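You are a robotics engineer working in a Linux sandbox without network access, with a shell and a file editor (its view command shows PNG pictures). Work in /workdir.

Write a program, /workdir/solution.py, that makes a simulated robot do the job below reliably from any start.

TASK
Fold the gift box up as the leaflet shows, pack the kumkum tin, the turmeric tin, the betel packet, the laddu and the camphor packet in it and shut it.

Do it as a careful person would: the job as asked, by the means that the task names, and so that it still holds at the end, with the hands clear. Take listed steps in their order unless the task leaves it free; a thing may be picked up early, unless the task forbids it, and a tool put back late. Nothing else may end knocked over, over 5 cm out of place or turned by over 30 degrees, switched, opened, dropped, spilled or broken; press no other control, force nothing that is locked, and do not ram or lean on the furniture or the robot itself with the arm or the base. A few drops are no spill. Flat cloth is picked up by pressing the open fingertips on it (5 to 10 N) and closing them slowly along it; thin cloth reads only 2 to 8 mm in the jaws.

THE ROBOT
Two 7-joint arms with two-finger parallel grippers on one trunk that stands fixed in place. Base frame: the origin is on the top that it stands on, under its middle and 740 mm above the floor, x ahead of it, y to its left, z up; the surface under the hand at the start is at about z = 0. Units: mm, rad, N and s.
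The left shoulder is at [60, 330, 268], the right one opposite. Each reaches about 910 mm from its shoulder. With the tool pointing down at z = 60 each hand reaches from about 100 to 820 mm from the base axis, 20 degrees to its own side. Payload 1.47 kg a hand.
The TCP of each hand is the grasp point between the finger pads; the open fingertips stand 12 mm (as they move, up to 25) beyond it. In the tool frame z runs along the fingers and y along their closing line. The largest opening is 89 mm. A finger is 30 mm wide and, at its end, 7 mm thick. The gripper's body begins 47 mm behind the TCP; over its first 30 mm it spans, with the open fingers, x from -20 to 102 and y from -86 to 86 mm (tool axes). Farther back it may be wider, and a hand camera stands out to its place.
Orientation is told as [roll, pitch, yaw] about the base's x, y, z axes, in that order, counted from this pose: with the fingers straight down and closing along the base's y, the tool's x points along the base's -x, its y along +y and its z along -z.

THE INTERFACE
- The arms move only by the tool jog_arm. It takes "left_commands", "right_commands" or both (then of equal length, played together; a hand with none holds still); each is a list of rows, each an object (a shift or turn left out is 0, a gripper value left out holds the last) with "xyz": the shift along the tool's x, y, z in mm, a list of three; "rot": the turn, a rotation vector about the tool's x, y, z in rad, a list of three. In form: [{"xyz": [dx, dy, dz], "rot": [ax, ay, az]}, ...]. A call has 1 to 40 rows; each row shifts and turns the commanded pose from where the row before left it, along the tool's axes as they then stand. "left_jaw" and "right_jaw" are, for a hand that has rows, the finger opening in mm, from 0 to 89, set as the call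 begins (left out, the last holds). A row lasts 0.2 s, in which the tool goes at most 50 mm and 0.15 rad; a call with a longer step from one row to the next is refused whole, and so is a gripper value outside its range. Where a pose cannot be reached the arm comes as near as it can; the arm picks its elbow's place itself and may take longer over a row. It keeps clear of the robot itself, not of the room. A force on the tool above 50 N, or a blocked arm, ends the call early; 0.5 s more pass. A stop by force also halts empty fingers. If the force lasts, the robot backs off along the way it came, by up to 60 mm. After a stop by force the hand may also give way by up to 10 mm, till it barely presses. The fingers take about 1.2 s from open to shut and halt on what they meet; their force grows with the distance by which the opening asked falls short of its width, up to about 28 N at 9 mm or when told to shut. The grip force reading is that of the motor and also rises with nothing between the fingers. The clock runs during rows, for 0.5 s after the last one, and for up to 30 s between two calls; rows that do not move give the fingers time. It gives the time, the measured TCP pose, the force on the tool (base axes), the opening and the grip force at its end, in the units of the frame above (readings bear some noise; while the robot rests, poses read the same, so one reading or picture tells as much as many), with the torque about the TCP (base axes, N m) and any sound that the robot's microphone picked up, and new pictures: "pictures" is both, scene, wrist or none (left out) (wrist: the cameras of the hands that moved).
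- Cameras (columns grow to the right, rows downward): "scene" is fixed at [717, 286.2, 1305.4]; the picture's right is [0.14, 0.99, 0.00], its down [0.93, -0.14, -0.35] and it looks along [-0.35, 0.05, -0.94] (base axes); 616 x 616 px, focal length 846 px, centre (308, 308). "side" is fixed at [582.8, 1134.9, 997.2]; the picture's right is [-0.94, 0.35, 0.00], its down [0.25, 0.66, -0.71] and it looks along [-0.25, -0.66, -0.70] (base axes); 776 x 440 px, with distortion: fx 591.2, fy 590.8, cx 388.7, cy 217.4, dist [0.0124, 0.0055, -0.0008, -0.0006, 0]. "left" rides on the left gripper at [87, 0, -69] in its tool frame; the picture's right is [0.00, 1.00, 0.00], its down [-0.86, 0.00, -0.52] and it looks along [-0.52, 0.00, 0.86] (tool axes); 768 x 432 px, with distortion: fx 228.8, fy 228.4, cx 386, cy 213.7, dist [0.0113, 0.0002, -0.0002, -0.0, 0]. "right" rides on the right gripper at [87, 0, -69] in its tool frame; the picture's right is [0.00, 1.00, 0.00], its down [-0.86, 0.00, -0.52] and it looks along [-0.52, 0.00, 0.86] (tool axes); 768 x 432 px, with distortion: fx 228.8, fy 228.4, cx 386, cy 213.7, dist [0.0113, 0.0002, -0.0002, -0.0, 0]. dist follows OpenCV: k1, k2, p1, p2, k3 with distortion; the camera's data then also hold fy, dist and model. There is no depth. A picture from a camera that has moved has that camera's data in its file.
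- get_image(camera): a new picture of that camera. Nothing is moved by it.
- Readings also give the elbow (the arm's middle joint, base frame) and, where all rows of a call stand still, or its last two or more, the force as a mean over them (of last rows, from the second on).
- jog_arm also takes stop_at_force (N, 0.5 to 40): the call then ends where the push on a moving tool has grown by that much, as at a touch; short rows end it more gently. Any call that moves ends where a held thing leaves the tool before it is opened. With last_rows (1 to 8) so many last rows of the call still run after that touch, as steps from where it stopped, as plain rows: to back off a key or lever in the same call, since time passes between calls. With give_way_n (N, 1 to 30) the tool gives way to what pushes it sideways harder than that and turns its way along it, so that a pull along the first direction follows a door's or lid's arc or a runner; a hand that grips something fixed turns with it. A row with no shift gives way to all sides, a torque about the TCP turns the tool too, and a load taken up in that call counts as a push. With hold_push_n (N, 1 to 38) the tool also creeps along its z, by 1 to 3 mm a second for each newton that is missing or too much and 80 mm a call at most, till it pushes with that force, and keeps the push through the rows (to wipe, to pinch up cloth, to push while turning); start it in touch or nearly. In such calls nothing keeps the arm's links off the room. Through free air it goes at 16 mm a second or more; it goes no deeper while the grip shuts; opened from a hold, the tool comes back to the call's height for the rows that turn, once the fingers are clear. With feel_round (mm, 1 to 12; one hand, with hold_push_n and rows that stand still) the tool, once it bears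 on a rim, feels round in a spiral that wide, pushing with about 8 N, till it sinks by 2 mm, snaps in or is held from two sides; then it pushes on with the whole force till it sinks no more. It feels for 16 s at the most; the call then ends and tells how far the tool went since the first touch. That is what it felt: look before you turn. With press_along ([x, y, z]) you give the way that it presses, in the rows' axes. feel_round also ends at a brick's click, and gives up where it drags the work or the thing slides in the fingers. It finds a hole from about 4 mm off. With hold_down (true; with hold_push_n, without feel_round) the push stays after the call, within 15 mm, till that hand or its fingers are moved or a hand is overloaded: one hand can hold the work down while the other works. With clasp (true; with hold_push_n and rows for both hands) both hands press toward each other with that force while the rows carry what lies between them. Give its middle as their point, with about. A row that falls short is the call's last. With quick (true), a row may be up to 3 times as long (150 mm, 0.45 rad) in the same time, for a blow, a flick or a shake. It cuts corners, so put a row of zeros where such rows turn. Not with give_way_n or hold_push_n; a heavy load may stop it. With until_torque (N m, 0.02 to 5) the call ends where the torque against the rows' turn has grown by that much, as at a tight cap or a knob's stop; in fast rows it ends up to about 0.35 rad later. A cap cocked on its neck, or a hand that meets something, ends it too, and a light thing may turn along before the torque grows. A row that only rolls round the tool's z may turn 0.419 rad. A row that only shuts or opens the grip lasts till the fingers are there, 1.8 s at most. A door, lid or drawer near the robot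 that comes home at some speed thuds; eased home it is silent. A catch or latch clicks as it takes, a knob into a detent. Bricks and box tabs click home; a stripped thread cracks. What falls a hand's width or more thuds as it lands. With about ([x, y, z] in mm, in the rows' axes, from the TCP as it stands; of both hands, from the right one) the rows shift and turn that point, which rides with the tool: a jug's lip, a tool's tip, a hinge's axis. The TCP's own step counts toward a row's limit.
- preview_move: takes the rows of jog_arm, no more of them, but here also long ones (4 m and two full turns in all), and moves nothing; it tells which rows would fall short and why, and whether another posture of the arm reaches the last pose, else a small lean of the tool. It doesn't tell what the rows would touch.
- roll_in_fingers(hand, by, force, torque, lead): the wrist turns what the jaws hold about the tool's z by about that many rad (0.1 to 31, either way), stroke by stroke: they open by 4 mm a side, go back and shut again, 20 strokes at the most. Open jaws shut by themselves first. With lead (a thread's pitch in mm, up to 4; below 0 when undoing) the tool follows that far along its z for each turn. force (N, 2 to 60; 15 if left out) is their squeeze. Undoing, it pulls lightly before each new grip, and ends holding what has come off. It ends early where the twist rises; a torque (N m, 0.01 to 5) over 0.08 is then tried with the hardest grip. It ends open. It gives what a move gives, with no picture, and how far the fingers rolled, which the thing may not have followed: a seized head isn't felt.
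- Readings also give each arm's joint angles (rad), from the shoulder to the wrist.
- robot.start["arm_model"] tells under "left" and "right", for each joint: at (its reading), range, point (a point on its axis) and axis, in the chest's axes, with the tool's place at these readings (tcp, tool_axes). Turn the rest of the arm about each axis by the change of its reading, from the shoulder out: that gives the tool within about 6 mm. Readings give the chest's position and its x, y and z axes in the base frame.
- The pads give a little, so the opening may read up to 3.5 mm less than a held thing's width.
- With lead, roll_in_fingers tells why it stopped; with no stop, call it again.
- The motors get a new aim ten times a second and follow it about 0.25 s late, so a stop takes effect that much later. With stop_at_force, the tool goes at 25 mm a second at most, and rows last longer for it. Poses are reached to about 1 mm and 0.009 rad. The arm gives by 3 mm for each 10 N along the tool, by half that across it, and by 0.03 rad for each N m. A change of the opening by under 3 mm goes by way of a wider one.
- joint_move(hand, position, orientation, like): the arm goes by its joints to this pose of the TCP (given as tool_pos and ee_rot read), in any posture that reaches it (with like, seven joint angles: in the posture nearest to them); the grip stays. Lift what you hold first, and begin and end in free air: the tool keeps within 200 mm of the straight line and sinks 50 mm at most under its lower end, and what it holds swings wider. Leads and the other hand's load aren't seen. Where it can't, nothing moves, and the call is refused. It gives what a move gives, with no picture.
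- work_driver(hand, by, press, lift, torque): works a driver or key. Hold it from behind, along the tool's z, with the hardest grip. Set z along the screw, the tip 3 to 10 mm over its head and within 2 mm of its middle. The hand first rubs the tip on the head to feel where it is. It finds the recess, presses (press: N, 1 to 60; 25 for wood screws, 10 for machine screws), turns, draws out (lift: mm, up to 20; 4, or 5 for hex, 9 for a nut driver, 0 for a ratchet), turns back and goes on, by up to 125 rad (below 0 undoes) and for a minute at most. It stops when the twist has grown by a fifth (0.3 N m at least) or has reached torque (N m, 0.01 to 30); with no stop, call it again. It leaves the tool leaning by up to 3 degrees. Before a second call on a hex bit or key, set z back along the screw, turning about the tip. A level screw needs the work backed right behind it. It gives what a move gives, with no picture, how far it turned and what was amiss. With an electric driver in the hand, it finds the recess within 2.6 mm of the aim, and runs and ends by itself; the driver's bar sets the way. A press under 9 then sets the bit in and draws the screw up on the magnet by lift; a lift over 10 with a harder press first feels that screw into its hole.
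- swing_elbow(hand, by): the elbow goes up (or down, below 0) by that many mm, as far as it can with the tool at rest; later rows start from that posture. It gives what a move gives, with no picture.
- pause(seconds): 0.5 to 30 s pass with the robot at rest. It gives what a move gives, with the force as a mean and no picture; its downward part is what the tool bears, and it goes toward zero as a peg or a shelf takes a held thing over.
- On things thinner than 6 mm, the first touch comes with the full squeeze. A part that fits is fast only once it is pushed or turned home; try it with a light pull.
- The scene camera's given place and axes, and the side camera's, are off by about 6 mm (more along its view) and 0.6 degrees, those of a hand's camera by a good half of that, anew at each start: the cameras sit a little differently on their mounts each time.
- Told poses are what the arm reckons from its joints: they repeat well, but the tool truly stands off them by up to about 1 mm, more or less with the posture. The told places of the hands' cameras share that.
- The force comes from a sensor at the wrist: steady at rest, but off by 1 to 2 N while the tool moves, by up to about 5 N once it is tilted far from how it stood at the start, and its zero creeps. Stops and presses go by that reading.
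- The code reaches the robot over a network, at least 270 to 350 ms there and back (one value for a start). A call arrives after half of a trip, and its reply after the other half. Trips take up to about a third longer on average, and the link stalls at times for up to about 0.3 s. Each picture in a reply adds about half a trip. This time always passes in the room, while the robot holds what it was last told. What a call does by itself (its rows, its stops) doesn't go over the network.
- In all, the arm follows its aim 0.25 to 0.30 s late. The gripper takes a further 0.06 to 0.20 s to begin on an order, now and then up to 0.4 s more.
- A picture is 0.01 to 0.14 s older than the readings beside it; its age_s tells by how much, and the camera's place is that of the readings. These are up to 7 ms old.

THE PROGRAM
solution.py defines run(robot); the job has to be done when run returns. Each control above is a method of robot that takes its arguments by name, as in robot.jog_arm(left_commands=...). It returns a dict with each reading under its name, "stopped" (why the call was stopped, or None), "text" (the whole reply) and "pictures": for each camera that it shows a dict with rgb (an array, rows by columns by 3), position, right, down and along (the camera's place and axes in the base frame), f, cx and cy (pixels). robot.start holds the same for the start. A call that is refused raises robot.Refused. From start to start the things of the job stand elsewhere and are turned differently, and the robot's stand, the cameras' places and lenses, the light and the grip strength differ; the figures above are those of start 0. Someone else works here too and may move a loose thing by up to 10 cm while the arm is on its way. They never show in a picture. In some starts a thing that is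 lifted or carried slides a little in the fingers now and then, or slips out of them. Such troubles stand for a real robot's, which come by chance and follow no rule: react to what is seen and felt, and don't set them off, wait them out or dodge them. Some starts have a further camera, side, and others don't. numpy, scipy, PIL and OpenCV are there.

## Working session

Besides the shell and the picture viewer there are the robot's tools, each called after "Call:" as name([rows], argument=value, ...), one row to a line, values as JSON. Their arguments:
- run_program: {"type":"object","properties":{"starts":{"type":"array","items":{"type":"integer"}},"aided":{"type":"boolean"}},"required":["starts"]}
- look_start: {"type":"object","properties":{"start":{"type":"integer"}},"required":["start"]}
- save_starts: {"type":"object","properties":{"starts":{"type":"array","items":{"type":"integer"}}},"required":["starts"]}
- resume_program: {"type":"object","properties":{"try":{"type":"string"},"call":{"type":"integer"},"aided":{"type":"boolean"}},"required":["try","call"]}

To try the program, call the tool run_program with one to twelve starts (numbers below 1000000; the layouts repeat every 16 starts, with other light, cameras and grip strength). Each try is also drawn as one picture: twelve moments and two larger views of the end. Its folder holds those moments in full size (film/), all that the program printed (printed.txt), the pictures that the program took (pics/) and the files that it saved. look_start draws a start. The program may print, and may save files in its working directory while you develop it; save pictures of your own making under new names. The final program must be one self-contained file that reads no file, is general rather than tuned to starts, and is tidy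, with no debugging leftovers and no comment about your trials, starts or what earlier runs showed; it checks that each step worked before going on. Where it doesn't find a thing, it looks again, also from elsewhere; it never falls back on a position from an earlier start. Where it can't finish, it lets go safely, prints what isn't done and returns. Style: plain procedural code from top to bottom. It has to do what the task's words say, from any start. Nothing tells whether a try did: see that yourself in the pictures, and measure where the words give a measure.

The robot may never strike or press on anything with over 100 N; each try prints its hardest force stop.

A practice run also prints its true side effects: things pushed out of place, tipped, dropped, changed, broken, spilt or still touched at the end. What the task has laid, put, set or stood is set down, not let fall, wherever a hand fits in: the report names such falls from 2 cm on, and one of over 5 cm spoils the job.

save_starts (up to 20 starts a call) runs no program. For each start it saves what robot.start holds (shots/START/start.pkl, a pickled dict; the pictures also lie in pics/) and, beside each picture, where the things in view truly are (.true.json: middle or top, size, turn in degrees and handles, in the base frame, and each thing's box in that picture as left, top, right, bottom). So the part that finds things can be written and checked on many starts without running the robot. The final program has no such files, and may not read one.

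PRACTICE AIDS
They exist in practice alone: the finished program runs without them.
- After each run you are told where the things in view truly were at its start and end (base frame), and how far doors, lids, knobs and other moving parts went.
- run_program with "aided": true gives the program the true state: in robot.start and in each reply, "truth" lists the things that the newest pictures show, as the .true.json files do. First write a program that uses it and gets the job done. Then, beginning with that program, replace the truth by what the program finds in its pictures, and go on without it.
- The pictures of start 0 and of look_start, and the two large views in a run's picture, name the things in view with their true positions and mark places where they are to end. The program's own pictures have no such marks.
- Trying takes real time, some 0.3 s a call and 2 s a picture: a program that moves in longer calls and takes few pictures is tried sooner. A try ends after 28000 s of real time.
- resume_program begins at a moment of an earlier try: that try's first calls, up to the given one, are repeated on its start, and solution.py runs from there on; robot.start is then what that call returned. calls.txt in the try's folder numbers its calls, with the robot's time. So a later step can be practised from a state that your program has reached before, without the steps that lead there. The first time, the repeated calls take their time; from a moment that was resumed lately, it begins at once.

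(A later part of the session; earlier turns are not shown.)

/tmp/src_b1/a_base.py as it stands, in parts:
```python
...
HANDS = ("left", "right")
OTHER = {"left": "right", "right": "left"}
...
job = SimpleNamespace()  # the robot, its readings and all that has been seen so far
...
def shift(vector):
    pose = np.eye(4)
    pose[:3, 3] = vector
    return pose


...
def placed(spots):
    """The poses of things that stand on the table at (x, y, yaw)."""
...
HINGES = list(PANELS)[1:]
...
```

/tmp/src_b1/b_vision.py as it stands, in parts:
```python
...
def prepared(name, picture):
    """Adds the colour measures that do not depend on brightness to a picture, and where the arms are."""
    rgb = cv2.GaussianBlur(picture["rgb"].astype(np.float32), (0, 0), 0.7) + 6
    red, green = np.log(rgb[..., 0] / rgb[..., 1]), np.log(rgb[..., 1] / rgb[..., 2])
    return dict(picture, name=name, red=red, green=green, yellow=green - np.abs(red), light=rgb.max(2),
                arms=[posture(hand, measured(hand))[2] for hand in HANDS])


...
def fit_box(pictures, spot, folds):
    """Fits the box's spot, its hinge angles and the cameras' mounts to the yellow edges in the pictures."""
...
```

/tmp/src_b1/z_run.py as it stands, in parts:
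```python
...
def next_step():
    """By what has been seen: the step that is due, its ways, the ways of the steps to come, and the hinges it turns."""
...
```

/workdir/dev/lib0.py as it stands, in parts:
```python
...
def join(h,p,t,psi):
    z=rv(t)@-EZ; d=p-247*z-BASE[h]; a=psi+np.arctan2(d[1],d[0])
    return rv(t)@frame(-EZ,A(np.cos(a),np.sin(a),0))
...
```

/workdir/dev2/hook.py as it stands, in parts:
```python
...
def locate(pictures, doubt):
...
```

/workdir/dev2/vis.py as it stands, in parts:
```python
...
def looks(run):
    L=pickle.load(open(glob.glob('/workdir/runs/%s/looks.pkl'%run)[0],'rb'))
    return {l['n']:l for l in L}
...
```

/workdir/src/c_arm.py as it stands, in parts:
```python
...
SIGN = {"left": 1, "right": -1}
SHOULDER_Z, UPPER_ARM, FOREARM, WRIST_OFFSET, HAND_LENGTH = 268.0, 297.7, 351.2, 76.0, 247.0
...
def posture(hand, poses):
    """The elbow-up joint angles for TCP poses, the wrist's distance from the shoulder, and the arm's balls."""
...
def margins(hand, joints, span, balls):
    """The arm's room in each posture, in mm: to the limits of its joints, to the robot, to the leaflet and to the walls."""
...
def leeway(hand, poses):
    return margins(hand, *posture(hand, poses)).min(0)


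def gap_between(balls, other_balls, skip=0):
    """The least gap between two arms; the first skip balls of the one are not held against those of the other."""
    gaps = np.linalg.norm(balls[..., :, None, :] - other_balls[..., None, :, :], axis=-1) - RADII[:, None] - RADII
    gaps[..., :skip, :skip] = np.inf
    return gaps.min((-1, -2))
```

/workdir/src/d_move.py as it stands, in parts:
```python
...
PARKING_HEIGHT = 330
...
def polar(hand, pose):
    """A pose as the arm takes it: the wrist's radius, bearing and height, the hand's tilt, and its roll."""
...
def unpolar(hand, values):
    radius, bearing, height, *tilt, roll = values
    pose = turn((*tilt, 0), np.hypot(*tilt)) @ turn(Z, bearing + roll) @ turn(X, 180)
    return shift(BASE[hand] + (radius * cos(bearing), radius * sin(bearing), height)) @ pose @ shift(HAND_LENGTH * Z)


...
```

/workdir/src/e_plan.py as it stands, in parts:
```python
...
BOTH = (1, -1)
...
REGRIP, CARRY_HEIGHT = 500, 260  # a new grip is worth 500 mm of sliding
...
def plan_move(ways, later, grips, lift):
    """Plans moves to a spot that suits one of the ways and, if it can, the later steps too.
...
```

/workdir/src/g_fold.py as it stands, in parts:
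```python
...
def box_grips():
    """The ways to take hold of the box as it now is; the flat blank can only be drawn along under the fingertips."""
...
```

View /tmp/v.png

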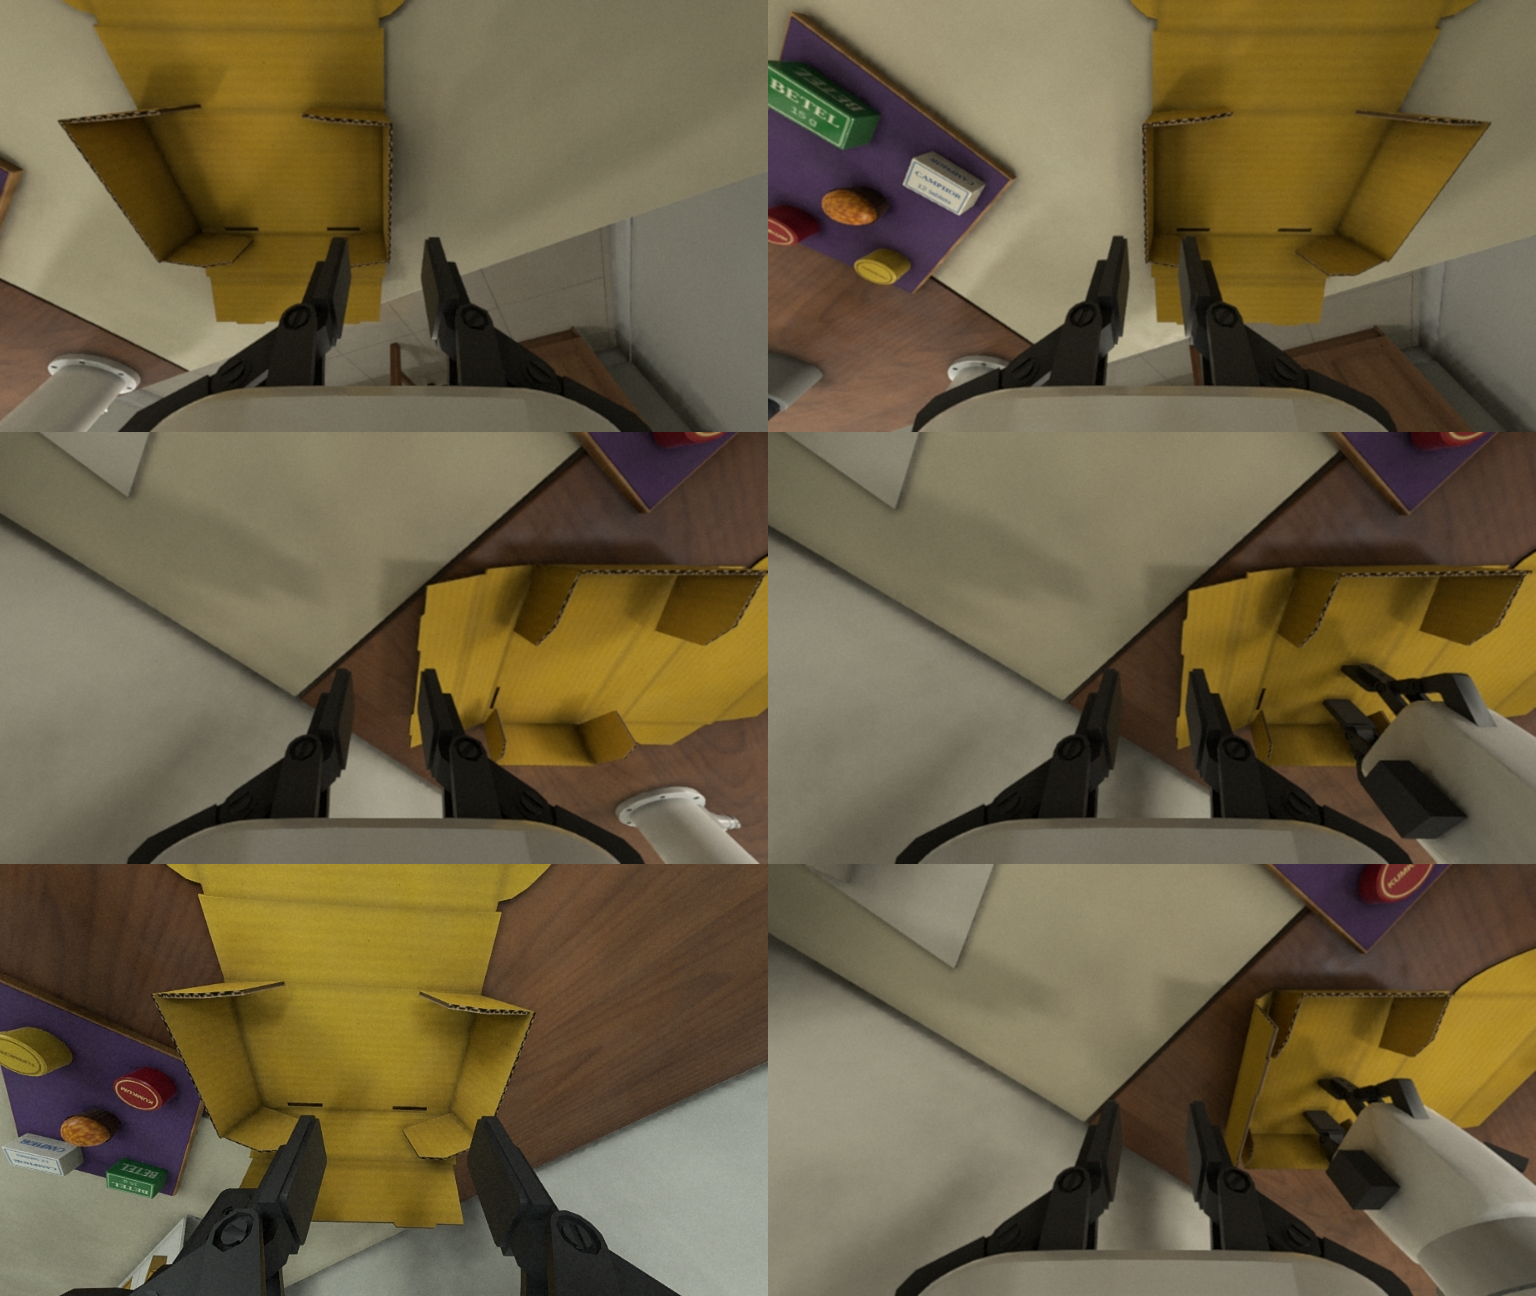

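```bash
cd /workdir; cat dev2/build.sh; sed -n 1,200p dev2/hook.py | cut -c1-220; grep -n "def fit_box" -A75 src/b_vision.py
```

```text
#!/bin/bash
# build.sh            -> final; build.sh dev [extra.py [state.pkl]] -> with hook
cd /workdir; cat src/*.py > solution.py
if [ "$1" = dev ]; then cat dev2/hook.py >> solution.py; fi
if [ -n "$3" ]; then python3 -c "import sys;print('STATE =',repr(open(sys.argv[1],'rb').read()))" $3 >> solution.py; fi
if [ -n "$2" ]; then cat $2 >> solution.py; fi
python3 -m py_compile solution.py && wc -l solution.py


# ======== development hook
import pickle, time, sys, traceback, os
np.set_printoptions(precision=1, suppress=True, linewidth=220)
DEV = SimpleNamespace(n=0, pic=0, truth={}, seen=set(), looks=[], verbose=True, t=0, watch=None)
TN = {"front": "front wall", "top": "wall top", "inner": "inner wall", "back": "back wall", "lid": "lid", "flap": "lid flap"}
for s_ in BOTH:
    w_ = "right" if s_ > 0 else "left"
    TN["side", s_], TN["wing", s_] = w_ + " side", w_ + " lid wing"
    for t_ in BOTH:
        TN["ear", s_, t_] = w_ + (" back" if t_ > 0 else " front") + " ear"
def short(n): return n[:2] if isinstance(n, str) else n[0][0] + "".join("+" if v > 0 else "-" for v in n[1:])
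def dev_truth(r):
    t = r.get("truth")
    if t:
        for x in (t["things"] if isinstance(t, dict) else t):
            DEV.truth[x["name"]] = x; DEV.seen.add(x["name"])
class Spy:
    def __init__(s, robot): s.r, s.start, s.Refused = robot, robot.start, robot.Refused; dev_truth(robot.start)
    def __getattr__(s, name):
        def call(**k):
            DEV.n += 1
            try: r = getattr(s.r, name)(**k)
            except s.Refused as e:
                print(DEV.n, "REFUSED", name, str(e)[:200]); raise
            dev_truth(r); DEV.t = r.get("time_s", DEV.t)
            if name in ("jog_arm", "joint_move"):
                h = k.get("hand") or ("left" if "left_commands" in k else "right")
                P = shift(r[h + "_tool_pos"]); P[:3, :3] = Rotation.from_euler("xyz", r[h + "_ee_rot"]).as_matrix() @ UPRIGHT
                B = np.linalg.inv(placed(job.spot)) if job.spot is not None else np.eye(4); w = r[h + "_grip_width"]
                extra = [l[:110] for l in r["text"].split("\n") if "heard" in l or "reach" in l or "would" in l]
                fr = [f.name for f in traceback.extract_stack()[:-1] if f.name not in ("jog", "work", "call", "<module>")][-2:]
                if DEV.watch and name == "jog_arm":
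                    for cam in DEV.watch[0]:
                        DEV.n += 1; dev_truth(s.r.get_image(camera=OTHER[h] if cam == "other" else h if cam == "own" else cam))
                    extra.append(" ".join("%s=%.0f" % (short(n), DEV.truth["gift box " + TN[n]]["now"]) for n in DEV.watch[1] if "gift box " + TN[n] in DEV.seen))
                    extra.append(str((B @ [*DEV.truth["gift box"]["centre"], 1])[:3])); DEV.seen = set()
                j_, s_, b_ = posture(h, P); a_ = unit(b_[-4] - b_[-3]); e_ = np.array(r[h + "_elbow"])
                if (e_ - b_[-4]) @ a_ + 80 > 25 or (e_ - b_[-3]) @ a_ < -25: extra.append("ELBOW %.0f %.0f j %s" % ((e_ - b_[-4]) @ a_ + 80, (e_ - b_[-3]) @ a_, j_.round()))
                print(" ", DEV.n, "%.0fs" % DEV.t, h[0], "/".join(fr), "tip", (B @ P @ [0, 0, fingertip(w), 1])[:3], "F", B[:3, :3] @ r[h + "_contact_force"], "w", w, "g", r[h + "_gripper_force"], (r["stopped"] or "")[:6
                DEV.last = r
            return r
        return call
_look, _locate, _prepare, _move_box, _run, _map_room, _plan_move = look, locate, prepare, move_box, run, map_room, plan_move
def true_state():
    g = DEV.truth.get("gift box")
    if not g: return None, {}
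    return np.array([*g["centre"][:2], g["yaw"]]), {n: DEV.truth["gift box " + v]["now"] for n, v in TN.items() if "gift box " + v in DEV.seen}
def locate(pictures, doubt):
    t0 = time.process_time(); fit = _locate(pictures, doubt); ts, tf = true_state()
    DEV.looks.append(dict(pictures=[{k: (cv2.imencode(".png", v)[1] if k == "rgb" else v) for k, v in p.items() if k not in ("red", "green", "yellow", "light")} for p in pictures],
                          doubt=doubt, settled=dict(job.settled), spot=job.spot, folds=dict(job.folds), mounts=job.mounts, weight=job.mount_weight, truth=(ts, tf), n=DEV.n, things=dict(DEV.truth)))
    if fit is not None:
        err = "" if ts is None else "err %s" % np.append((fit.spot[:2] - ts[:2]) @ placed(ts)[:2, :2], wrap(fit.spot[2] - ts[2]))
        print("LOOK", DEV.n, [p["name"][0] for p in pictures], fit.spot, err, "share %.2f hits %d cpu %.1f" % (fit.share, fit.hits, time.process_time() - t0),
              " ".join("%s=%.0f" % (short(n), v) + ("/%.0f" % tf[n] if n in tf else "") for n, v in fit.folds.items() if abs(v) > 3 or abs(tf.get(n, 0)) > 3))
    DEV.seen = set()
    return fit
def plan_move(ways, later, grips, lift):
    t0 = time.process_time(); g, route, room = _plan_move(ways, later, grips, lift)
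    print("PLAN lift", lift, "room %.0f cpu %.1f" % (room, time.process_time() - t0), g and (g.hand, g.at, getattr(g, "s", 0), getattr(g, "facing", 0), len(route), route[0], route[-1]))
    return g, route, room
def prepare(ways, later=()):
    state = {k: v for k, v in vars(job).items() if k not in ("robot", "readings")}
    pickle.dump(state, open("state_%d.pkl" % DEV.n, "wb")); print("STATE", DEV.n, "%.0fs" % DEV.t)
    c = _prepare(ways, later)
    print("WAY", DEV.n, sys._getframe(1).f_locals.get("action", prepare).__name__, "room %.0f" % way_leeway(c, job.spot[None])[0], {k: v if isinstance(v, (str, tuple)) else int(v) for k, v in vars(c).items() if k not in 
    return c
_find_gift = find_gift
def find_gift(pictures, gift, near, reach):
    spot, score = _find_gift(pictures, gift, near, reach); t = DEV.truth.get(gift)
    if not DEV.looks or DEV.looks[-1]["n"] != DEV.n:
        DEV.looks.append(dict(pictures=[{k: (cv2.imencode(".png", v)[1] if k == "rgb" else v) for k, v in p.items() if k not in ("red", "green", "yellow", "light")} for p in pictures],
                              doubt={}, settled=dict(job.settled), spot=job.spot, folds=dict(job.folds), mounts=job.mounts, weight=job.mount_weight, truth=true_state(), n=DEV.n, things=dict(DEV.truth), board=job.board))
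    print("LOOK", DEV.n, gift, spot, "score %.2f" % score, "" if spot is None or not t else "err %s z %.0f" % (np.append(spot[:2] - t["centre"][:2], (spot[2] - t["yaw"] + 90) % 180 - 90), t["centre"][2]))
    return spot, score
def map_room(*a):
    _map_room(*a); print("ROOM", *a[1:], job.table, job.walls)
def run(robot):
    try: (main if "main" in globals() else _run)(Spy(robot))
    finally:
        if DEV.truth.get("gift box"):
            B = np.linalg.inv(placed(true_state()[0])); print("END gifts", *[(B @ [*DEV.truth[g]["centre"], 1])[:3].round() for g in GIFTS if g in DEV.truth])
        pickle.dump(DEV.looks, open("looks.pkl", "wb")); print("END", DEV.n, "%.0fs" % DEV.t)
def restore(robot, state):
    vars(job).update(pickle.loads(state)); job.robot = robot
    if not hasattr(job, "settled"): job.settled = {n: job.folds[n] for n in HINGES if n not in ("back", "lid", "flap")}
    if not hasattr(job, "gifts"): job.gifts, job.packed = {}, []
    job.readings = dict(robot.start) if "left_tool_pos" in robot.start else robot.pause(seconds=0.5)
160:def fit_box(pictures, spot, folds):
161-    """Fits the box's spot, its hinge angles and the cameras' mounts to the yellow edges in the pictures."""
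162-    expected = np.concatenate([spot, [folds[name] for name in HINGES], job.mounts])
163-    spread = np.array([40, 40, 20] + [4 if name in job.settled else 8 if abs(folds[name]) > 5 else 1 for name in HINGES])
164-    size = len(spread)
165-    prior = np.zeros((len(expected),) * 2)
166-    prior[:size, :size] = np.diag(spread ** -2.0)
167-    prior[size:, size:] = job.mount_weight
168-    values = expected.copy()
169-    for reach in (14, 14, 9, 6, 4, 3, 3):
170-        edges = [box_edges(picture, values[:size], values[size:], reach) for picture in pictures]
171-
172-        def misses(trial):
173-            points = box_rims(trial[:size])[0]
174-            return np.concatenate([dot(project(picture, points[index], trial[size:]), normals) - goals
175-                                   for picture, (index, normals, goals, _) in zip(pictures, edges)])
176-
177-        miss = misses(values)
178-        slopes = np.stack([(misses(values + step) - miss) / 0.05 for step in 0.05 * np.eye(len(values))], 1)
179-        change = np.zeros(len(values))
180-        for _ in range(4):
181-            trust = 1 / (1 + ((miss + slopes @ change) / (0.25 * reach)) ** 2) ** 2 / (0.7 * reach) ** 2
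182-            weight = slopes.T @ (slopes * trust[:, None]) + prior
183-            change = np.linalg.solve(weight, prior @ (expected - values) - slopes.T @ (trust * miss))
184-        values += change
185-    doubt = np.linalg.inv(weight)
186-    hits = np.sum(np.abs(miss + slopes @ change) < 1.2)
187-    return SimpleNamespace(
188-        spot=values[:3], folds=dict(zip(HINGES, values[3:size])), mounts=values[size:],
189-        mount_weight=np.linalg.inv(doubt[size:, size:]), doubt=np.sqrt(np.diag(doubt))[:size],
190-        hits=hits, share=hits / (hits + 2 * sum(edge[3] for edge in edges) + 10))
191-
192-
193-# ---------------------------------------------------------------- finding the leaflet and the board
194-
195-def on_leaflet(cells):
196-    """Points of the leaning sheet, given across it and up it from its foot, in the leaflet's frame."""
197-    return np.array([(u, t * sin(LEAFLET_TILT) - 90, t * cos(LEAFLET_TILT) + 4) for u, t in cells])
198-
199-
200-def find_leaflet(pictures):
201-    """The leaflet's spot, by its two rows of four yellow drawings above a row of two."""
202-    drawings = [(u, t) for u in (-153, -51, 51, 153) for t in (130, 214)] + [(-102, 45), (102, 45)]
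203-    inside = on_leaflet([(u + du, t + dt) for u, t in drawings for du, dt in ((-20, -6), (20, 6), (0, 14), (0, -14))])
204-    outside = on_leaflet([(u, t) for u in (-204, -102, 0, 102, 204) for t in (90, 130, 172, 214, 256)]
205-                         + [(u, t) for u in (-153, -51, 51, 153) for t in (90, 172, 270)]
206-                         + [(u, 45) for u in (-185, -20, 20, 185)])
207-    images = [np.clip((picture["yellow"] - 0.15) / 0.25, 0, 1) for picture in pictures]
208-    spots = []
209-    for picture in pictures:
210-        middles = blobs((picture["yellow"] > 0.33) & (picture["light"] > 40), 150)[:14]
211-        for drawing in on_leaflet(drawings):
212-            for yaw in range(0, 360, 5):
213-                spots.append((unproject(picture, middles, drawing[2]) - carried(turn(Z, yaw), [drawing])) * (1, 1, 0) + Z * yaw)
214-    spots = np.concatenate(spots)
215-    if len(spots) == 0:
216-        return None, 0
217-    return match(pictures, images, inside, outside, spots, [(6, 6, 2), (2, 2, 1)])
218-
219-
220-def purple(picture):
221-    return (picture["green"] < -0.15) & (picture["red"] > 0.08) & (picture["red"] < 0.55)
222-
223-
224-def find_board(pictures):
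225-    images = [purple(picture).astype(np.float32) for picture in pictures]
226-    middles = np.concatenate([unproject(picture, blobs(image, 300)[:1], BOARD_TOP) for picture, image in zip(pictures, images)])
227-    if len(middles) == 0:
228-        return None, 0
229-    spots = middles[:, None] * (1, 1, 0) + lattice(range(-80, 81, 16), range(-80, 81, 16), range(0, 180, 10))
230-    inside = np.concatenate([rim(rectangle(-80 + k, 80 - k, -120 + k, 120 - k), 20, BOARD_TOP)[0] for k in (6, 30)])
231-    outside = rim(rectangle(-88, 88, -128, 128), 20, BOARD_TOP)[0]
232-    return match(pictures, images, inside, outside, spots.reshape(-1, 3), [(5, 5, 3), (2, 2, 1)])
233-
234-
235-def find_room_bearing(picture, leaflet):
```

```bash
cd /workdir; for r in 105_start102 109_start115; do echo $r; grep -n "PLAN lift 260" runs/$r/printed.txt | cut -c1-200; n=$(grep -n "PLAN lift 260" runs/$r/printed.txt | head -1 | cut -d: -f1); sed -n "$n,+42p" runs/$r/printed.txt | grep -v "press_down\|touch_down" | cut -c1-170; done
```

```text
105_start102
164:PLAN lift 260 room 30 cpu 4.4 ('left', 'side', 1, 1, 35, array([ 594.4,  453.9, -125.7]), array([ 309.4,  -41.1, -148.2]))
PLAN lift 260 room 30 cpu 4.4 ('left', 'side', 1, 1, 35, array([ 594.4,  453.9, -125.7]), array([ 309.4,  -41.1, -148.2]))
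  167 344s r travel/swing tip [832.3 332.  317.6] F [ 0.6 -0.7 -0.5] w 88.8 g 0.1 
  168 346s l travel/swing tip [102.   -0.1 115.6] F [-0.8 -0.3 -0.9] w 40.0 g 0.1 
LOOK 170 ['s', 'l'] [ 594.6  453.3 -125.5]  share 0.93 hits 141 cpu 0.2 fr=24 s+=83 e++=85 e+-=85 s-=87 e-+=85 e--=85
  171 349s l move_box/pinch_side tip [106.9  -0.5  75.1] F [-0.8 -0.2 -0.8] w 42.0 g 0.1 
  172 350s l move_box/pinch_side tip [106.3   0.4  18. ] F [-0.9 -0.1 -0.9] w 42.0 g 0.1 
  173 353s l pinch_side/pinch tip [101.4   0.6  19.1] F [-1.  -1.1  2.3] w 2.8 g 24.2 
  174 362s l prepare/move_box tip [549.4  37.3 277.6] F [-0.7 -0.1 -1.2] w 2.8 g 23.6 
  175 366s l prepare/move_box tip [662.1  16.3  19. ] F [-0.8  0.1  2.3] w 2.8 g 23.7 
  176 368s l move_box/let_go tip [101.8  -0.   18.4] F [-0.9 -0.6 -0.5] w 36.0 g 0.0 
  177 369s l let_go/rise tip [101.2   0.  115. ] F [-0.6 -0.6 -0.6] w 36.0 g 0.1 
LOOK 179 ['s', 'l'] [ 308.3  -41.4 -148. ]  share 0.88 hits 74 cpu 0.4 fr=25 s+=87 e++=85 e+-=85 s-=86 e-+=85 e--=84
  180 374s l travel/swing tip [ -60.1 -189.   115.5] F [-0.9 -0.9 -0.6] w 36.0 g 0.0 
LOOK 182 ['s', 'l'] [ 308.   -40.  -148.1]  share 0.85 hits 104 cpu 0.4 fr=23 s+=85 e++=85 e+-=85 s-=83 e-+=85 e--=85
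WAY 182 fold_front room 28 {'hand': 'left', 'dislike': 0, 's': -1}
  183 376s l travel/swing tip [ -60.4 -189.4  115.1] F [-0.6 -0.7 -0.5] w 36.0 g 0.0 
  184 378s r travel/rise tip [138.  356.4 306.1] F [ 0.4 -0.9  0. ] w 44.0 g 0.0 
  185 381s r travel/swing tip [ 34.7  34.7 115. ] F [ 0.4 -0.6 -0.3] w 44.0 g 0.0 
LOOK 191 ['s', 'l'] [ 308.7  -40.2 -148.4]  share 0.84 hits 75 cpu 0.5 fr=22 s+=84 e++=85 e+-=85 s-=83 e-+=85 e--=85
  192 392s l fold_front/roll_front tip [ -60.1 -192.3  109.8] F [-0.9 -1.  -0.5] w 0.0 g 22.2 
  193 394s l fold_front/roll_front tip [ -60.8 -192.7   19.4] F [-0.6 -0.7 -0.7] w 0.0 g 21.9 
  194 397s l fold_front/roll_front tip [ -61.  -179.1   19.3] F [-0.9 -0.7 -0.8] w 0.0 g 22.0 stopped in row 9 (left hand): the force on the tool changed 
  195 402s l fold_front/roll_front tip [-59.4 -25.6  65. ] F [-0.7 -3.   5.6] w 0.0 g 22.0 
  196 405s l fold_front/roll_front tip [-58.7 -37.7  22.2] F [-0.9  3.3  3.8] w 0.0 g 21.5 
  197 408s l fold_front/roll_front tip [-59.  -31.6 124.9] F [-0.6 -0.7 -0.8] w 0.0 g 22.0 
LOOK 199 ['s', 'l'] [ 308.   -36.3 -145.5]  share 0.94 hits 144 cpu 0.3 fr=47 to=51 in=29 s+=83 e++=85 e+-=85 s-=82 e-+=85 e--=85
  200 411s l fold_front/squeeze_front tip [-59.4 -68.  133.5] F [-0.9 -0.4 -0.9] w 80.5 g 0.0 
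  201 413s l fold_front/squeeze_front tip [-59.  -69.4  28.8] F [-0.6 -0.8 -0.9] w 80.5 g 0.0 
  202 415s l fold_front/squeeze_front tip [-59.  -26.2  40.4] F [-1.  -2.6  0.2] w 80.8 g 1.3 
  203 419s l fold_front/squeeze_front tip [-59.2 -35.3  67.9] F [-1.5 -2.6 -0.8] w 80.8 g 1.1 
  204 420s l fold_front/squeeze_front tip [-59.  -41.9  62.3] F [-0.  -2.5 -1.5] w 62.0 g 1.0 
  205 422s l fold_front/squeeze_front tip [-59.5 -48.5  56.8] F [-0.2 -2.9 -1.3] w 44.8 g 1.2 
  206 428s l fold_front/squeeze_front tip [-58.9 -57.7  26.1] F [0.1 1.7 2.5] w 44.8 g 1.7 
  207 429s l fold_front/squeeze_front tip [-58.9 -55.5  22.9] F [-0.4  1.6  2.2] w 26.5 g 1.0 
  208 431s l fold_front/squeeze_front tip [-59.3 -53.7   9.9] F [-0.5 -0.6  4.6] w 26.5 g 0.3 
  209 438s l fold_front/squeeze_front tip [-59.3 -60.4   7.6] F [-1.3 -2.1 -0.5] w 9.2 g 24.5 
  210 441s r fold_front/click_front tip [35.2 36.  90.7] F [ 0.7 -0.8  0. ] w 44.0 g 0.0 
  211 443s r fold_front/click_front tip [ 66.1 -59.5  80.1] F [ 0.7 -0.7 -0.3] w 0.0 g 20.2 
109_start115
189:PLAN lift 260 room 36 cpu 6.2 ('right', 'side', -1, -1, 54, array([ 538.5, -714.4,  -10.1]), array([373.5, -24.4,  79.9]))
PLAN lift 260 room 36 cpu 6.2 ('right', 'side', -1, -1, 54, array([ 538.5, -714.4,  -10.1]), array([373.5, -24.4,  79.9]))
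  193 381s r travel/swing tip [-101.8    0.1  115.3] F [-0.3 -0.2 -0.3] w 40.0 g 0.1 
LOOK 195 ['s', 'r'] [ 538.4 -714.3  -10.1]  share 0.91 hits 242 cpu 0.3 fr=23 s+=88 e++=86 e+-=86 s-=85 e-+=85 e--=85
  196 384s r move_box/pinch_side tip [-106.9    0.3   75.3] F [-0.1 -0.  -0.1] w 42.0 g 0.0 
  197 386s r move_box/pinch_side tip [-107.     0.    18.2] F [ 0.2 -0.2 -0.1] w 42.0 g 0.1 
  198 388s r pinch_side/pinch tip [-101.4    0.    18.4] F [-0.2 -0.   1.1] w 2.8 g 24.6 
  199 397s r prepare/move_box tip [-147.   190.7  276.9] F [-0.1 -0.2 -0.9] w 2.8 g 24.8 
  200 405s r prepare/move_box tip [-283.2  547.8   18.3] F [0.5 0.2 1.2] w 2.8 g 24.1  ELBOW -85 -85 j [ 35.   1.   0. 152.   1.  27.  44.]
  201 407s r move_box/let_go tip [-102.5   -0.7   18.6] F [-0.1  0.1 -0.4] w 36.0 g 0.1  ELBOW -88 -88 j [ 35.   1.   0. 152.  -0.  27.  45.]
  202 408s r let_go/rise tip [-102.4   -0.3  115. ] F [0.1 0.  0.1] w 36.0 g 0.1  ELBOW -129 -117 j [ 35. -14.  -0. 147.  -0.  46.  45.]
LOOK 204 ['s', 'r'] [374.3 -24.   79.6]  share 0.73 hits 99 cpu 0.6 fr=21 s+=86 e++=85 e+-=86 s-=85 e-+=85 e--=85
  205 413s r travel/swing tip [ -60.1 -189.5  114.4] F [ 0.   0.4 -0.2] w 36.0 g 0.0 
LOOK 207 ['s', 'r'] [375.5 -24.8  79.3]  share 0.84 hits 71 cpu 0.7 fr=22 s+=84 e++=85 e+-=85 s-=83 e-+=85 e--=85
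WAY 207 fold_front room 34 {'hand': 'right', 'dislike': 0, 's': -1}
  208 416s r travel/swing tip [ -60.2 -189.2  115.1] F [ 0.   0.  -0.1] w 36.0 g 0.0 
  209 418s l travel/rise tip [181.   64.7 306.5] F [0.2 0.  0. ] w 44.0 g 0.0 
  210 421s l travel/swing tip [ 34.4  35.5 115.3] F [0.3 0.1 0. ] w 44.0 g 0.1 
LOOK 216 ['s', 'r'] [376.6 -26.5  79.6]  share 0.85 hits 55 cpu 0.5 fr=22 s+=83 e++=85 e+-=85 s-=83 e-+=85 e--=85
  217 432s r fold_front/roll_front tip [ -60.1 -191.8  110. ] F [ 0.   0.4 -0.2] w 0.0 g 23.3 
  218 434s r fold_front/roll_front tip [ -60.1 -192.3   18.8] F [-0.   0.2 -0.3] w 0.0 g 22.6 
  219 437s r fold_front/roll_front tip [ -59.8 -178.4   18.9] F [-0.1  0.3 -0.1] w 0.0 g 22.6 stopped in row 9 (right hand): the force on the tool changed
  220 442s r fold_front/roll_front tip [-60.1 -27.9  64.8] F [-0.8 -0.9  6.9] w 0.0 g 22.4 
  221 446s r fold_front/roll_front tip [-58.7 -39.6  20.7] F [1.2 4.  5.9] w 0.0 g 22.6 
  222 448s r fold_front/roll_front tip [-60.4 -30.9 124.9] F [ 0.   0.  -0.1] w 0.0 g 22.7 
LOOK 224 ['s', 'r'] [384.5 -30.6  80.7]  share 0.92 hits 141 cpu 0.3 fr=45 to=49 in=33 s+=83 e++=85 e+-=85 s-=84 e-+=85 e--=85
  225 451s r fold_front/squeeze_front tip [-61.  -68.6 125. ] F [ 0.3  0.4 -0.3] w 46.0 g 0.0 
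  226 452s r fold_front/squeeze_front tip [-60.5 -68.6  28.4] F [ 0.3  0.2 -0.1] w 80.0 g 0.1 
  227 455s r fold_front/squeeze_front tip [-60.4 -26.4  40.4] F [-0.2 -2.   0.9] w 80.8 g 1.1 
  228 457s r fold_front/squeeze_front tip [-61.3 -35.5  67.8] F [-1.1 -0.6  0.9] w 80.8 g 1.7 
  229 458s r fold_front/squeeze_front tip [-60.7 -42.3  62.1] F [-1.4 -0.3 -0.1] w 62.0 g 1.4 
  230 460s r fold_front/squeeze_front tip [-60.6 -49.   56.1] F [ 0.4 -0.1 -0.1] w 44.4 g 1.4 
  231 464s r fold_front/squeeze_front tip [-59.7 -57.7  25.8] F [0.4 2.7 2.4] w 44.8 g 1.5 
  232 465s r fold_front/squeeze_front tip [-59.6 -55.1  22.3] F [0.4 2.7 1.8] w 26.0 g 1.4 
  233 467s r fold_front/squeeze_front tip [-60.4 -53.4  10.2] F [-0.7  1.1  4. ] w 26.0 g 0.4 
  234 474s r fold_front/squeeze_front tip [-60.1 -59.7   7.6] F [0.9 0.5 0. ] w 9.2 g 27.6 
  235 476s l fold_front/click_front tip [38.5 43.2 91.6] F [-0.1  0.1  0.1] w 43.2 g 0.1 
  236 478s l fold_front/click_front tip [ 65.5 -59.7  79.6] F [0. 0. 0.] w 0.0 g 23.2 
```

```bash
cd /workdir; ls dev2; sed -n 1,40p src/b_vision.py; cat > dev2/refit.py <<'E'
import sys,pickle,glob
src="".join(open(f).read() for f in sorted(glob.glob('/workdir/src/*.py')))
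exec(src)
np.set_printoptions(precision=1,suppress=True,linewidth=200)
def short(n): return n[:2] if isinstance(n, str) else n[0][0] + "".join("+" if v > 0 else "-" for v in n[1:])
def load(run): return pickle.load(open(f'/workdir/runs/{run}/looks.pkl','rb'))
def setup(L):
    job.spot,job.folds,job.settled,job.mounts,job.mount_weight=L['spot'],dict(L['folds']),dict(L['settled']),L['mounts'],L['weight']
    job.gifts,job.packed={},[]
    return [prepared(p['name'],{**p,'rgb':cv2.imdecode(p['rgb'],1)}) for p in L['pictures']]
def show(fit): return f"{fit.spot} share {fit.share:.2f} hits {fit.hits} "+" ".join("%s=%.0f"%(short(n),v) for n,v in fit.folds.items() if abs(v)>3)
E
cat > /tmp/t.py <<'E'
exec(open('/workdir/dev2/refit.py').read())
for run,ns in (('109_start122',(174,193,197,210,219,242,256,283,295)),('109_start115',(195,204,207)),('105_start102',(170,179,182))):
    for L in load(run):
        if L['n'] in ns:
            P=setup(L)
            for k in [('side',1),('side',-1)]: job.settled.pop(k)
            f=locate(P,{('side',s):range(55,97,5) for s in BOTH})
            f=fit_box(P,f.spot,f.folds)
            print(run,L['n'],show(f),f.doubt[3+HINGES.index(('side',1))].round(1),f.doubt[3+HINGES.index(('side',-1))].round(1))
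E
python3 /tmp/t.py
```

```text
an1.py
an2.py
an3.py
build.sh
draw.py
go.py
hook.py
log.py
lt.py
mock.py
p1.py
rooms.pkl
sheet.py
sub.py
t1.py
t3.py
t4.py
vis.py
ways.py
why.py
x1.py
x2.py
x3.py
x4.py
x5.py
y1.py
# ---------------------------------------------------------------- pictures

CAMERAS = ("scene", "left", "right")
MOUNT_SPREAD = np.repeat([5.0, 0.5, 3.0, 0.3, 3.0, 0.3], 3)  # each camera's shift and turn on its mount


def prepared(name, picture):
    """Adds the colour measures that do not depend on brightness to a picture, and where the arms are."""
    rgb = cv2.GaussianBlur(picture["rgb"].astype(np.float32), (0, 0), 0.7) + 6
    red, green = np.log(rgb[..., 0] / rgb[..., 1]), np.log(rgb[..., 1] / rgb[..., 2])
    return dict(picture, name=name, red=red, green=green, yellow=green - np.abs(red), light=rgb.max(2),
                arms=[posture(hand, measured(hand))[2] for hand in HANDS])


def take(name):
    return prepared(name, job.robot.get_image(camera=name)["pictures"][name])


def camera(picture, mounts=None):
    """The place and the axes of a picture's camera, corrected for how it sits on its mount."""
    at = 6 * CAMERAS.index(picture["name"])
    mount = (job.mounts if mounts is None else mounts)[at:at + 6]
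    axes = np.stack([picture["right"], picture["down"], picture["along"]], 1)
    return picture["position"] + axes @ mount[:3], axes @ Rotation.from_rotvec(np.radians(mount[3:])).as_matrix()


def project(picture, points, mounts=None):
    position, axes = camera(picture, mounts)
    local = (points - position) @ axes
    flat = local[..., :2] / np.maximum(local[..., 2:], 5)
    flat = flat * lens(picture, flat)
    return flat * (picture["f"], picture.get("fy", picture["f"])) + (picture["cx"], picture["cy"])


def lens(picture, flat):
    k1, k2 = picture.get("dist", (0, 0))[:2]
    square = np.minimum(dot(flat, flat), 4)[..., None]
    return 1 + k1 * square + k2 * square ** 2

Traceback (most recent call last):
  File "/tmp/t.py", line 5, in <module>
    P=setup(L)
  File "<string>", line 10, in setup
  File "<string>", line 170, in prepared
  File "<string>", line 622, in measured
  File "<string>", line 618, in reading
AttributeError: 'types.SimpleNamespace' object has no attribute 'readings'
```

```bash
cd /workdir; python3 - <<'E'
s=open('dev2/refit.py').read()
s=s.replace("    return [prepared(p['name'],{**p,'rgb':cv2.imdecode(p['rgb'],1)}) for p in L['pictures']]",
"    job.readings={f'{h}_{k}':v for h in HANDS for k,v in (('tool_pos',[400,0,300]),('ee_rot',[0,0,0]))}\n    return [dict(prepared(p['name'],{**p,'rgb':cv2.imdecode(p['rgb'],1)}),arms=p['arms']) for p in L['pictures']]")
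open('dev2/refit.py','w').write(s)
E
python3 /tmp/t.py
```

```text
109_start122 174 [ 536.6 -615.7  -73.4] share 0.88 hits 129 fr=25 s+=89 e++=85 e+-=85 s-=85 e-+=85 e--=84 0.9 1.4
109_start122 193 [ 538.2 -610.3  -74.2] share 0.89 hits 167 fr=19 s+=72 e++=85 e+-=85 s-=88 e-+=85 e--=85 1.7 1.5
109_start122 197 [ 537.1 -609.7  -74.1] share 0.91 hits 180 fr=26 s+=71 e++=85 e+-=85 s-=88 e-+=85 e--=85 1.6 1.0
109_start122 210 [358.1  17.5  90.4] share 0.77 hits 120 fr=21 s+=67 e++=85 e+-=85 s-=81 e-+=85 e--=85 2.7 1.0
109_start122 219 [357.5  17.5  90.5] share 0.85 hits 102 fr=21 s+=63 e++=85 e+-=85 s-=87 e-+=85 e--=85 6.3 4.8
109_start122 242 [339.1  13.4  87.8] share 0.70 hits 200 fr=23 s+=67 e++=85 e+-=86 s-=61 e-+=85 e--=86 1.9 1.4
109_start122 256 [371.2  12.   87.5] share 0.96 hits 233 fr=51 to=19 in=21 s+=65 e++=86 e+-=85 s-=86 e-+=85 e--=85 4.2 5.4
109_start122 283 [373.2  12.3  87.6] share 0.84 hits 357 fr=51 to=32 in=16 s+=72 e++=84 e+-=86 s-=75 e-+=85 e--=85 2.7 2.4
109_start122 295 [342.5  28.1  57.6] share 0.93 hits 242 fr=47 to=49 s+=68 e++=85 e+-=85 s-=86 e-+=85 e--=85 2.2 1.3
109_start115 195 [ 538.5 -714.4  -10.1] share 0.90 hits 236 fr=22 s+=89 e++=86 e+-=85 s-=86 e-+=85 e--=85 1.0 1.0
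109_start115 204 [375.  -23.   79.9] share 0.73 hits 104 fr=23 s+=88 e++=86 e+-=86 s-=84 e-+=85 e--=85 1.4 1.3
109_start115 207 [376.  -24.8  79.6] share 0.84 hits 71 fr=22 s+=85 e++=85 e+-=85 s-=86 e-+=85 e--=85 2.0 7.5
105_start102 170 [ 594.4  453.1 -125.5] share 0.94 hits 170 fr=24 s+=90 e++=85 e+-=85 s-=87 e-+=85 e--=85 0.9 1.2
105_start102 179 [ 307.5  -41.9 -148.3] share 0.83 hits 79 fr=24 s+=89 e++=85 e+-=85 s-=85 e-+=85 e--=84 0.8 1.6
105_start102 182 [ 307.8  -40.1 -148.1] share 0.85 hits 106 fr=23 s+=85 e++=85 e+-=85 s-=86 e-+=85 e--=85 1.8 5.9
```

```bash
cd /workdir; cat > /tmp/t.py <<'E'
exec(open('/workdir/dev2/refit.py').read())
vars(job).update(pickle.load(open('runs/109_start122/state_171.pkl','rb')))
print({h:job.aims[h][:3,3] for h in HANDS}, job.walls, job.table, job.room_axes[:2,0])
action,ways,later,doubt=next_step()
grip,route,room=plan_move(ways,later,box_grips(),CARRY_HEIGHT)
print(route[::4])
hand=grip.hand; idle=OTHER[hand]
keys=placed(job.spot)@grip.keys[hand]
poses=np.array([*keys,*(shift(260*Z)@placed(route)@grip.keys[hand][0])])
roll = np.clip(polar(idle, job.aims[idle])[5], -45, 45)
places = np.array([job.aims[idle]] + [unpolar(idle, (radius, bearing * SIGN[idle], PARKING_HEIGHT + HAND_LENGTH, 0, 0, roll)) for radius in (250, 330) for bearing in range(-30, 121, 15)])
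gaps = gap_between(posture(idle, places)[2][:, None], posture(hand, poses)[2]).min(1)
for p,g,l in zip(places,gaps,leeway(idle,places)): print(p[:3,3],round(g),round(l))
print(poses[::4,:3,3])
E
python3 /tmp/t.py; grep -n " l " runs/109_start122/printed.txt | head -8 | cut -c1-200; grep "^ *17[89] " runs/109_start122/printed.txt
```

```text
{'left': array([345.8, 165. , 330. ]), 'right': array([ 527.4, -723.1,  139.3])} [1618.9  478.6  416.1 2195.7] [1558.9  438.6  216.1  237.5] [ 0.7 -0.7]
[[ 536.7 -615.9  -73.3]
 [ 491.7 -560.9  -83.3]
 [ 431.7 -520.9  -93.3]
 [ 371.7 -500.9 -113.3]
 [ 311.7 -455.9 -120.8]
 [ 296.7 -405.9 -118.3]
 [ 296.7 -345.9  -98.3]
 [ 296.7 -285.9  -80.8]
 [ 296.7 -225.9  -50.8]
 [ 251.7 -165.9  -43.3]
 [ 196.7 -105.9  -43.3]
 [ 211.7  -45.9  -43.3]
 [ 251.7   14.1  -35.8]
 [ 266.7   59.1   -5.8]
 [ 321.7   64.1   24.2]
 [ 331.7   64.1   54.2]
 [ 371.7   44.1   84.2]]
[345.8 165.  330. ] -51 52
[276.5 205.  330. ] -32 -22
[301.5 265.3 330. ] -22 -33
[310. 330. 330.] 27 -48
[301.5 394.7 330. ] 105 -87
[276.5 455.  330. ] 170 -109
[236.8 506.8 330. ] 222 -132
[185.  546.5 330. ] 220 -138
[124.7 571.5 330. ] 198 -123
[ 60. 580. 330.] 176 -87
[ -4.7 571.5 330. ] 144 -57
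[-65.  546.5 330. ] 113 -79
[345.8 165.  330. ] -51 52
[378.8 244.6 330. ] -36 -33
[390. 330. 330.] 42 -104
[378.8 415.4 330. ] 120 -156
[345.8 495.  330. ] 196 -186
[293.3 563.3 330. ] 222 -212
[225.  615.8 330. ] 218 -216
[145.4 648.8 330. ] 205 -193
[ 60. 660. 330.] 194 -145
[-25.4 648.8 330. ] 184 -126
[-105.   615.8  330. ] 176 -156
[[ 565.9 -713.2   42.7]
 [ 522.9 -671.2  302.7]
 [ 445.3 -632.5  302.7]
 [ 354.8 -602.3  302.7]
 [ 278.5 -555.3  302.7]
 [ 240.9 -505.8  302.7]
 [ 273.3 -459.8  302.7]
 [ 304.1 -402.2  302.7]
 [ 350.1 -327.3  302.7]
 [ 340.6 -250.5  302.7]
 [ 280.6 -190.5  302.7]
 [ 275.6 -130.5  302.7]
 [ 323.6  -67.2  302.7]
 [ 355.5   30.8  302.7]
 [ 409.    88.3  302.7]
 [ 396.3  143.1  302.7]
 [ 390.   153.   302.7]]
4:  1 6s l travel/swing tip [-610.9  522.2  317.6] F [0.  0.  0.2] w 88.7 g 0.1 
180:  182 367s l do_steps/free_hands tip [-813.9   50.4  328.2] F [ 1.   0.1 -0.1] w 88.7 g 0.0 
181:  183 368s l do_steps/free_hands tip [-813.9   50.4  328.2] F [ 1.   0.2 -0.1] w 88.7 g 0.1 
187:  190 386s l travel/swing tip [-451.9  -80.3  248.4] F [ 1.1 -0.4 -0.7] w 88.7 g 0.1 
192:  194 400s l travel/swing tip [-797.8   27.   317.8] F [ 1.  -0.4 -0.7] w 88.7 g 0.0 
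208:  212 448s l travel/rise tip [147.9  13.1 306.5] F [-0.8  0.1 -0.5] w 43.5 g 0.1 
209:  213 452s l travel/swing tip [ 34.7  35.1 115.1] F [-1.   0.3 -0.2] w 43.5 g 0.1 
210:  214 453s l fold_front/press_down tip [34.9 35.   8. ] F [-1.2  0.1 -0.2] w 43.5 g 0.0 
  178 343s r prepare/move_box tip [-284.1 -148.7  277.2] F [-0.1  0.1 -0.6] w 2.9 g 24.6  ELBOW -52 -35 j [-12. -45.  -0. 142.   0.  83. -22.]
  179 350s r prepare/move_box tip [-697.6   78.9  269.7] F [ 1.3  1.1 -1.5] w 2.9 g 25.1 stopped in row 32 (right hand): the force on the tool passed ELBOW 49 54 j [ 47.   8.   0.  97.   3.  71. -61.]
```

```bash
cd /workdir; cat > /tmp/t.py <<'E'
exec(open('/workdir/dev2/refit.py').read())
import glob
for run in ('109_start122','109_start116','109_start112','109_start115','109_start117','105_start102'):
    f=sorted(glob.glob(f'runs/{run}/state_*.pkl'))[0]
    vars(job).update(pickle.load(open(f,'rb')))
    print(run, job.walls, job.room_axes[:2,0])
    for hand in HANDS:
        if min(leeway(hand,np.array([unpolar(hand,(300,b*SIGN[hand],577,0,0,0)) for b in (30,45,60)])))>20: print(hand,'free'); continue
        for z,r in ((330,250),(330,330),(480,180),(480,250),(480,330),(560,180),(560,250)):
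            P=np.array([unpolar(hand,(r,b*SIGN[hand],z+247,0,0,0)) for b in range(-45,121,15)])
            m=margins(hand,*posture(hand,P))
            print(hand,z,r,' '.join('%5d%s'%(v,'jrlw'[k]) for v,k in zip(m.min(0),m.argmin(0))))
E
python3 /tmp/t.py
```

```text
109_start122 [1618.9  478.6  416.1 2195.7] [ 0.7 -0.7]
left 330 250    -1w   -13w   -16w   -56w  -110w  -144w  -157w  -147w  -115w   -64w   -79w  -114w
left 330 330    59w    46w   -29w  -111w  -178w  -221w  -237w  -225w  -185w  -121w  -148w  -191w
left 480 180    -2w   -14w   -17w    -7w   -50w   -77w   -87w   -79w   -54w   -13w   -19w   -46w
left 480 250    47w    33w     9w   -56w  -110w  -144w  -157w  -147w  -115w   -64w   -79w  -114w
left 480 330    60w    46w   -29w  -111w  -178w  -221w  -237w  -225w  -185w  -121w  -148w  -191w
left 560 180    46w    33w    25w    -7w   -50w   -77w   -87w   -79w   -54w   -13w   -19w   -46w
left 560 250    60w    66w     9w   -56w  -110w  -144w  -157w  -147w  -115w   -64w   -79w  -114w
right free
109_start116 [ 520.2  681.6  919.8 1945.8] [ 0. -1.]
left free
right 330 250   -45w   -21w    12w    54w    47w    -7w   -74w  -126w  -157w  -167w  -154w  -120w
right 330 330     6w    14w    30w    52w    25w   -48w  -132w  -196w  -235w  -247w  -231w  -188w
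right 480 180   -46w   -22w    11w    48r    48r    28w   -24w   -64w   -89w   -97w   -87w   -60w
right 480 250   -11w     1w    23w    53w    47w    -7w   -74w  -126w  -157w  -167w  -154w  -120w
right 480 330    35w    34w    40w    52w    25w   -48w  -132w  -196w  -235w  -247w  -231w  -188w
right 560 180   -11w     1w    23w    48r    48r    28w   -24w   -64w   -89w   -97w   -87w   -60w
right 560 250    23w    26w    36w    52w    47w    -7w   -74w  -126w  -157w  -167w  -154w  -120w
109_start112 [ 470.4  497.8  954.6 2190.9] [-0.7 -0.7]
left free
right 330 250    48w    35w    28w   -37w   -90w  -123w  -135w  -123w   -90w   -37w   -33w   -66w
right 330 330    83w    59l   -11w   -94w  -159w  -200w  -215w  -200w  -159w   -94w  -102w  -143w
right 480 180    46w    34w    32w    11w   -29w   -56w   -65w   -56w   -29w    11w    25r     1w
right 480 250    83w    82w    28w   -37w   -90w  -123w  -135w  -123w   -90w   -37w   -33w   -66w
right 480 330    83w    64w   -11w   -94w  -159w  -200w  -215w  -200w  -159w   -94w  -102w  -143w
right 560 180    48r    47r    48r    11w   -29w   -56w   -65w   -56w   -29w    11w    27w     1w
right 560 250    73j    73j    28w   -37w   -90w  -123w  -135w  -123w   -90w   -37w   -33w   -66w
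109_start115 [1614.1  518.   420.9 2190.9] [ 0.7 -0.7]
left 330 250    -1w   -13w   -16w   -17w   -70w  -103w  -114w  -103w   -70w   -29w   -82w  -115w
left 330 330    73w    58w     8w   -74w  -139w  -180w  -194w  -180w  -139w   -86w  -151w  -192w
left 480 180    -2w   -15w   -17w    -6w    -9w   -35w   -44w   -35w    -9w    19w   -21w   -48w
left 480 250    47w    32w    25w   -17w   -70w  -103w  -114w  -103w   -70w   -29w   -82w  -115w
left 480 330   104w    84w     8w   -74w  -139w  -180w  -194w  -180w  -139w   -86w  -151w  -192w
left 560 180    46w    32w    25w    28w    -9w   -35w   -44w   -35w    -9w    19w   -21w   -48w
left 560 250    73j    73j    48w   -17w   -70w  -103w  -114w  -103w   -70w   -29w   -82w  -115w
right free
109_start117 [ 575.3  334.2  804.7 2060. ] [0. 1.]
left 330 250     9w    32w    65w   107w   108w    51w   -14w   -67w  -100w  -111w  -100w   -67w
left 330 330    62w    69w    85w   107w    87w    11w   -71w  -136w  -177w  -191w  -177w  -136w
left 480 180     8w    31w    48r    48r    48r    47r    35w    -6w   -32w   -41w   -32w    -6w
left 480 250    43w    56w    78w   107w   108w    51w   -14w   -67w  -100w  -111w  -100w   -67w
left 480 330    91w    90w    95w   107w    87w    11w   -71w  -136w  -177w  -191w  -177w  -136w
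left 560 180    43w    48r    48r    48r    48r    47r    35w    -6w   -32w   -41w   -32w    -6w
left 560 250    73j    73j    73j    73j    73j    51w   -14w   -67w  -100w  -111w  -100w   -67w
right free
105_start102 [1614.1  407.   420.9 2275.8] [0.7 0.7]
left free
right free
```

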